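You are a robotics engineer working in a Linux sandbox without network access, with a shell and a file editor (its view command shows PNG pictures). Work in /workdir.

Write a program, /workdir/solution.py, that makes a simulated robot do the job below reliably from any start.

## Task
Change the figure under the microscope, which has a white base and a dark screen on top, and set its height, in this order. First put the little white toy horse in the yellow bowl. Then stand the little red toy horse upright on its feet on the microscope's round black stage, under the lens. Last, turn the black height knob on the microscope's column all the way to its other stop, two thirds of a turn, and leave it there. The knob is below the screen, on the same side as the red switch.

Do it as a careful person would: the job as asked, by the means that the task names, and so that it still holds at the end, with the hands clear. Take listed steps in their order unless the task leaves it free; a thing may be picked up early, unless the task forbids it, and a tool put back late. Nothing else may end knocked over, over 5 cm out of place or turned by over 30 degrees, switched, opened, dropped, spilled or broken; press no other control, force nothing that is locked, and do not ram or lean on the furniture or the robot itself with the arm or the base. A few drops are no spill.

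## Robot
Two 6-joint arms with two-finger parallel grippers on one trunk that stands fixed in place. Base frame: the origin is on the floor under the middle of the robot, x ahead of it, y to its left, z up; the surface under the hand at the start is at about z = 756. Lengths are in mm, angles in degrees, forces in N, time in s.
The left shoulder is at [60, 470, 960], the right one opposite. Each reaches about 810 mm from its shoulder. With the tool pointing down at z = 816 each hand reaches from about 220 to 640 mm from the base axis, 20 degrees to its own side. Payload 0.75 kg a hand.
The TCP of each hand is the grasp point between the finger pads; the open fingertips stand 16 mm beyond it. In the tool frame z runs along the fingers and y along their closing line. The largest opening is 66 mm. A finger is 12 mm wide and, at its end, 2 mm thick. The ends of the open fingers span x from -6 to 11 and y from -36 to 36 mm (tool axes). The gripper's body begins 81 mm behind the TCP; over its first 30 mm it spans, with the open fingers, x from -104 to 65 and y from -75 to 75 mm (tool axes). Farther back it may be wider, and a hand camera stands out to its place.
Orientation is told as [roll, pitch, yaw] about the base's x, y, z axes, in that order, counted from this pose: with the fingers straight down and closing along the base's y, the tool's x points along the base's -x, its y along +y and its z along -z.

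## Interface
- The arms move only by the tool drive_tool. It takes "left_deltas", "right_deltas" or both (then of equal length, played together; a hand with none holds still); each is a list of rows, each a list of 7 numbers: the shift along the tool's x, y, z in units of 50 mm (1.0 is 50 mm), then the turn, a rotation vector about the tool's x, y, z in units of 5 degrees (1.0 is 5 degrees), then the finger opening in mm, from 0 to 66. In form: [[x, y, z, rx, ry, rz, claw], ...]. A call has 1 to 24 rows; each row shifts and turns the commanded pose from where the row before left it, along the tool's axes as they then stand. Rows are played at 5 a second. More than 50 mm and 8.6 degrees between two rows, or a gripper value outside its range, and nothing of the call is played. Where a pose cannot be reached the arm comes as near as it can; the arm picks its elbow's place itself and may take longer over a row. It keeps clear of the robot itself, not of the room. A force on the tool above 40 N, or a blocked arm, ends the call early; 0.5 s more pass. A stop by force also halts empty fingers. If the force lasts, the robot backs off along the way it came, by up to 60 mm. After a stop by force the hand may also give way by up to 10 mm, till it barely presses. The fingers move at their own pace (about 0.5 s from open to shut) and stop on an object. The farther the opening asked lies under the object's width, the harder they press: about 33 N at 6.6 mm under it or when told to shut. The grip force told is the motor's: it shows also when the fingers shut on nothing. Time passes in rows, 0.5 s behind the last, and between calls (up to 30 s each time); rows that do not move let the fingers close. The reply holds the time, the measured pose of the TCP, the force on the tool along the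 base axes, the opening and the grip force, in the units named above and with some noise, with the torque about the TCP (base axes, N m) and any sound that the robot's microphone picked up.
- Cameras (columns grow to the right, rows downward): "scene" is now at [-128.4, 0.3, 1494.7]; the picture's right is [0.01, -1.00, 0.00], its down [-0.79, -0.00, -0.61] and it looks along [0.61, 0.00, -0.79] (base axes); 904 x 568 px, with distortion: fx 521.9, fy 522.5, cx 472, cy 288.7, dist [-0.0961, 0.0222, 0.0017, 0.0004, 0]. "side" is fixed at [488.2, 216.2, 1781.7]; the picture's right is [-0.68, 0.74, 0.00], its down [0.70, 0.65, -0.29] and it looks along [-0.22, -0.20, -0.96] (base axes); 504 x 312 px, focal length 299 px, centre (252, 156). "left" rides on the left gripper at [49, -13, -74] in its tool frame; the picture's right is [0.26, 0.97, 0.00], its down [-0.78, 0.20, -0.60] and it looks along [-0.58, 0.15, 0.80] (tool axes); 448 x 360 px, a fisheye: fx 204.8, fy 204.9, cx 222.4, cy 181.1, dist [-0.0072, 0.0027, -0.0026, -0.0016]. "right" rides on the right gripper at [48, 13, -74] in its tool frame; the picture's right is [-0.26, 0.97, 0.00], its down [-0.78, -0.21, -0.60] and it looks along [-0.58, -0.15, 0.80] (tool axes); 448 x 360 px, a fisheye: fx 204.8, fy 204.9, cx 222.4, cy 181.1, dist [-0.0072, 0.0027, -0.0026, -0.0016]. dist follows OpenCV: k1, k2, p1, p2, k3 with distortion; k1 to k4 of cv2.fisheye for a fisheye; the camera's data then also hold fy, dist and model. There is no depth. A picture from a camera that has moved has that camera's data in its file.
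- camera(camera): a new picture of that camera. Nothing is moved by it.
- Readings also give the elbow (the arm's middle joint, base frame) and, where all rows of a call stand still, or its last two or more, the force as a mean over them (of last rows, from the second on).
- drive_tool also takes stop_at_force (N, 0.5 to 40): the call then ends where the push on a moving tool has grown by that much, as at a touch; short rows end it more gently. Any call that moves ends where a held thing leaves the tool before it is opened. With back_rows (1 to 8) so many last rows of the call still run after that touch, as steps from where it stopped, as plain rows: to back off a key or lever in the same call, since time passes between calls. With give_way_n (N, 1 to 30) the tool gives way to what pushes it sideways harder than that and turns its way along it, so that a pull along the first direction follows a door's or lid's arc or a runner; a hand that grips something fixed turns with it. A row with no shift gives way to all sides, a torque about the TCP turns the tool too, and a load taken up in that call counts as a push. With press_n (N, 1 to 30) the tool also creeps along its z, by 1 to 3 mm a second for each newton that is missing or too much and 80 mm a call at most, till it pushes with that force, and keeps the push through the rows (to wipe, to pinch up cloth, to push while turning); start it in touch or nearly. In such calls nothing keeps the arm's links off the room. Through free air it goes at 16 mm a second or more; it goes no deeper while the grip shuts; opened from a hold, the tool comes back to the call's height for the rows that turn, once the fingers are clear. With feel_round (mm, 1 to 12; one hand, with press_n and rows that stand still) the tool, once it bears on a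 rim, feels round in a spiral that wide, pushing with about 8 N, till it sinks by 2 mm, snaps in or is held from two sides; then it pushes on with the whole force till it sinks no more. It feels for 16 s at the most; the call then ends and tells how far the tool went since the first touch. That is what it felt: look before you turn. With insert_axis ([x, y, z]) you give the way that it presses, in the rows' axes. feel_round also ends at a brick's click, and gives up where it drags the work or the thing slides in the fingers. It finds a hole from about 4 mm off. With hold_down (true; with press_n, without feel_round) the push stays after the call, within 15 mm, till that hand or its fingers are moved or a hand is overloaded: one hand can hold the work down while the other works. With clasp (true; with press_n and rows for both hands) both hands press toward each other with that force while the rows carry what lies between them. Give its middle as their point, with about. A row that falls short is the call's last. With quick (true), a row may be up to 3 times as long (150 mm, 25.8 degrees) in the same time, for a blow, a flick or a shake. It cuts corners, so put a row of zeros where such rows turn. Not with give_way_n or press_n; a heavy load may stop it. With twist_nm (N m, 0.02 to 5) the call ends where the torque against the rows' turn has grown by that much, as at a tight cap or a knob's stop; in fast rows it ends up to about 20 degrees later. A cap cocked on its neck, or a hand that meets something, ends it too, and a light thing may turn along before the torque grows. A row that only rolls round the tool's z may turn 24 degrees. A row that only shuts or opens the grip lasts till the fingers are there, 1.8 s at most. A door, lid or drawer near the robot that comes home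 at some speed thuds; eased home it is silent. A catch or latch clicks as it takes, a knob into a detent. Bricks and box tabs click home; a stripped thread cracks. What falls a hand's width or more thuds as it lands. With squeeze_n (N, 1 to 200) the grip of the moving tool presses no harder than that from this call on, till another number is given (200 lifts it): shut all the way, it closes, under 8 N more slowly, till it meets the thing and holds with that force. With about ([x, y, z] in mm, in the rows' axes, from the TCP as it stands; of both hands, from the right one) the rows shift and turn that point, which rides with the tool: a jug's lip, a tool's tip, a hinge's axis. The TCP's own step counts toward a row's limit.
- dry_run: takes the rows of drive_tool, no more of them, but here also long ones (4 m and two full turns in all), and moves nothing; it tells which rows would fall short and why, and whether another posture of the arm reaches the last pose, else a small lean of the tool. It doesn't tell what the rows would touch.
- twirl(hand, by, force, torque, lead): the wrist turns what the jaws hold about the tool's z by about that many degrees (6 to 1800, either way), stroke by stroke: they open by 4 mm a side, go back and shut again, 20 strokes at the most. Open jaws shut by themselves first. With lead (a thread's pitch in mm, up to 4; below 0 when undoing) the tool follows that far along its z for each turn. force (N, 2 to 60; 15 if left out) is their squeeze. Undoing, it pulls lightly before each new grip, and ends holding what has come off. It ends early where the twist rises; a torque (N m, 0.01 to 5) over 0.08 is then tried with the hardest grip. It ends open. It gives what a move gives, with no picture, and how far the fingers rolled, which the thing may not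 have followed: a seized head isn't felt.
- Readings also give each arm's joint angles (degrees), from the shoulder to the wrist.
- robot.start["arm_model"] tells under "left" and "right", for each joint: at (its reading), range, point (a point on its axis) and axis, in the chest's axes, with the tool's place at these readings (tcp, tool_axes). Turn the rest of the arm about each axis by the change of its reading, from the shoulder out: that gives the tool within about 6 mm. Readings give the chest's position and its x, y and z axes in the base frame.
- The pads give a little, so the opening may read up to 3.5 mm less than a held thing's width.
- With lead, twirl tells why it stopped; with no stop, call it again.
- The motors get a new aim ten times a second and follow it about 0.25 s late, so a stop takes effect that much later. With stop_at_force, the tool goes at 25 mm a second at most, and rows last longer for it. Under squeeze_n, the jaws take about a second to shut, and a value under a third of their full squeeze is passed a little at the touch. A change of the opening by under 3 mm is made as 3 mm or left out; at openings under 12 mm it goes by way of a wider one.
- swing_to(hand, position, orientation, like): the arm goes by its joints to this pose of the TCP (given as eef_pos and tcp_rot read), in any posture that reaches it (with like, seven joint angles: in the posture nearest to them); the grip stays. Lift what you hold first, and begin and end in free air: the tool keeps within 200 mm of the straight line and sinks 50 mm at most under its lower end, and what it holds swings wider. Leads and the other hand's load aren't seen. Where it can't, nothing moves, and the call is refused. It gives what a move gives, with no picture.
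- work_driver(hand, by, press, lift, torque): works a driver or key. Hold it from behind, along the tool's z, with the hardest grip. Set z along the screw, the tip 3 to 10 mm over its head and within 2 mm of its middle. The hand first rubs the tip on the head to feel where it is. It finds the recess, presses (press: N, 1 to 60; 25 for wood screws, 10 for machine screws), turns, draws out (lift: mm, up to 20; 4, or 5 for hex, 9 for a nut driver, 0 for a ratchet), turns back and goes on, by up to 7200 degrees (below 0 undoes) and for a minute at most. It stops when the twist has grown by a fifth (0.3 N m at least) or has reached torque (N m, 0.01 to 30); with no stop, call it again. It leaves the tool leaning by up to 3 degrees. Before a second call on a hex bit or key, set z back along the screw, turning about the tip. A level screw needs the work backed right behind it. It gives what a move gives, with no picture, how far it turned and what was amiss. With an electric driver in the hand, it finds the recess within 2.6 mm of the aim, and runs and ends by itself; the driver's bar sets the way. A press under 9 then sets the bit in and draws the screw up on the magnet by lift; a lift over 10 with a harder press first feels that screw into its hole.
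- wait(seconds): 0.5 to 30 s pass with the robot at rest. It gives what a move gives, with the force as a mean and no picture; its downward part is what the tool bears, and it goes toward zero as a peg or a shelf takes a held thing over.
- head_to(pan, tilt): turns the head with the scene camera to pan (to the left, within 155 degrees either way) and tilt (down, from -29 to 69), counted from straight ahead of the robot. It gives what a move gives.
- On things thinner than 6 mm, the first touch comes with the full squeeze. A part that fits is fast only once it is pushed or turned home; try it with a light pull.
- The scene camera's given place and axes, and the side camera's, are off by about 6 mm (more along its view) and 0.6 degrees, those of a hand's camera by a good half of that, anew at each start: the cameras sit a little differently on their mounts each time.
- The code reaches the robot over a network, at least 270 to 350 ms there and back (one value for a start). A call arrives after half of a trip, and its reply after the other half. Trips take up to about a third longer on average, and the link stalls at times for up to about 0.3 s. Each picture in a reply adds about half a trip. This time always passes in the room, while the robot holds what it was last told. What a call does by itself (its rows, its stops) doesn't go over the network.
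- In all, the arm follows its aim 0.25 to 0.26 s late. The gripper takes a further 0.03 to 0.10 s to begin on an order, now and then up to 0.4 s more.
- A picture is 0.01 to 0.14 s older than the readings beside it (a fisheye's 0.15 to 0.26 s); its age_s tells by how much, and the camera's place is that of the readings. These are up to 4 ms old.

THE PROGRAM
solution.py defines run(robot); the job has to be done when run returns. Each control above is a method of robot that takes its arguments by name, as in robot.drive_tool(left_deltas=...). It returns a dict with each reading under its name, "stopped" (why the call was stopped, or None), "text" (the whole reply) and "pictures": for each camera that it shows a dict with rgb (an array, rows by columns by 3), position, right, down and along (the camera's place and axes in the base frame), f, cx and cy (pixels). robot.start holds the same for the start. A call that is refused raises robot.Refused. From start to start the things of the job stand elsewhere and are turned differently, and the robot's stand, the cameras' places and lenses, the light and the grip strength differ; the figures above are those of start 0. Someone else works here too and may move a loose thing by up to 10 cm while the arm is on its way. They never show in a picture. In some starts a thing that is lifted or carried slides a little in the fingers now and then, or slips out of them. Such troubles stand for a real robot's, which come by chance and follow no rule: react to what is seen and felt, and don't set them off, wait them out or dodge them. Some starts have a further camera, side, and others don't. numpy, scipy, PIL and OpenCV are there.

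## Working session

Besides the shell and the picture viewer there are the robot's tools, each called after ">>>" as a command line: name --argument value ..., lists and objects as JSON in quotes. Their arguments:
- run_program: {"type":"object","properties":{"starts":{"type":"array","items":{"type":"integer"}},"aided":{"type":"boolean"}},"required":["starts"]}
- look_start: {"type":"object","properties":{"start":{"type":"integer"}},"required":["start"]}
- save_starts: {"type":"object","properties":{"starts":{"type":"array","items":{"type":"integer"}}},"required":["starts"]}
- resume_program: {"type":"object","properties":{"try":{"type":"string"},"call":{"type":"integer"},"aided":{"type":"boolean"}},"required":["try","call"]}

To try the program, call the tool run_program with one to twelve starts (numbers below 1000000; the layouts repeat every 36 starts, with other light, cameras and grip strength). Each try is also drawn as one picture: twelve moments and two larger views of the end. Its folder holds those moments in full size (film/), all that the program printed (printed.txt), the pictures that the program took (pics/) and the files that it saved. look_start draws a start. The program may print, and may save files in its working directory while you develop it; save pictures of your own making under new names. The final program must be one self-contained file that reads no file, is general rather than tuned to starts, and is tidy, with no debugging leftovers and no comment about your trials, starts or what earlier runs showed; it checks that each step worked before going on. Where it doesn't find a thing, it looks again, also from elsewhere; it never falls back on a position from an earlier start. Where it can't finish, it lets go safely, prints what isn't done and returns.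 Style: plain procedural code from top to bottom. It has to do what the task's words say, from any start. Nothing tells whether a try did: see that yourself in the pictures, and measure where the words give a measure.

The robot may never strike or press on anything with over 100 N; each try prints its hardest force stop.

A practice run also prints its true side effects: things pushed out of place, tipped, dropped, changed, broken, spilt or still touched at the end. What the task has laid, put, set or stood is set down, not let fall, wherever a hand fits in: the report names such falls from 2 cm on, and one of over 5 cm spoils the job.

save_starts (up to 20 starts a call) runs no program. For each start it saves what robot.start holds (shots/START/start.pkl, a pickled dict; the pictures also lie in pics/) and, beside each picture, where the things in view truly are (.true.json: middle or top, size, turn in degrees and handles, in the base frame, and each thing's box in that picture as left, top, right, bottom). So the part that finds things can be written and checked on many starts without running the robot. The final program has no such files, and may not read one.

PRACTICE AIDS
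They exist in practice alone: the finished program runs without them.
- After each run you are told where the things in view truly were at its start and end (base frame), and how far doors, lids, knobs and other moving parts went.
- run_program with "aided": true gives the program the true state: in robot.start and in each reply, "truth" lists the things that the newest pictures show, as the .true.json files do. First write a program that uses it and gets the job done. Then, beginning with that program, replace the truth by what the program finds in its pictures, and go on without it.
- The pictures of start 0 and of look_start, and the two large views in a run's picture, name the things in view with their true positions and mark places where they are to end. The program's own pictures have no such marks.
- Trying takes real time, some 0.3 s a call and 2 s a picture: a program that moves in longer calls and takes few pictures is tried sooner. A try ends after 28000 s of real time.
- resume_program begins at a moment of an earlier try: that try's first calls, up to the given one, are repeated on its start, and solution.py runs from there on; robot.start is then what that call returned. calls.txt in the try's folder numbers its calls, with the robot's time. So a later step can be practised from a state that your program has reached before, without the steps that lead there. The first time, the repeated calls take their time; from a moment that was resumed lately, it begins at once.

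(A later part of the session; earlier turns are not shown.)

View /workdir/pics/m.png

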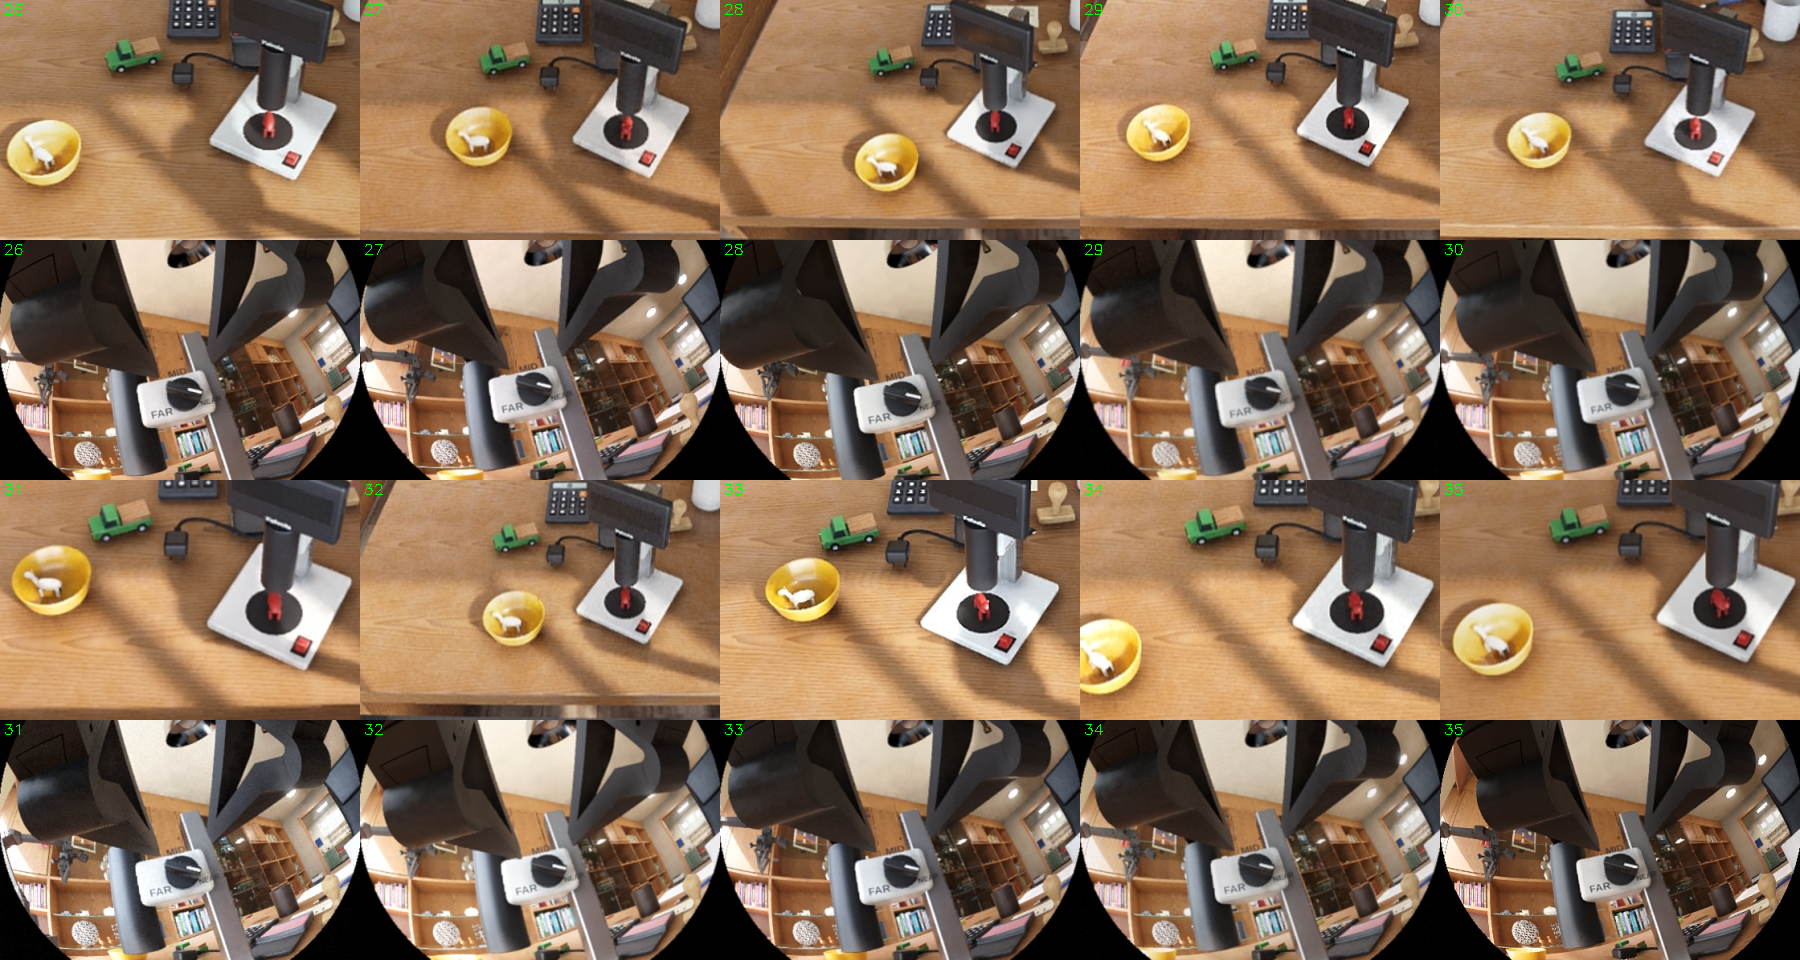

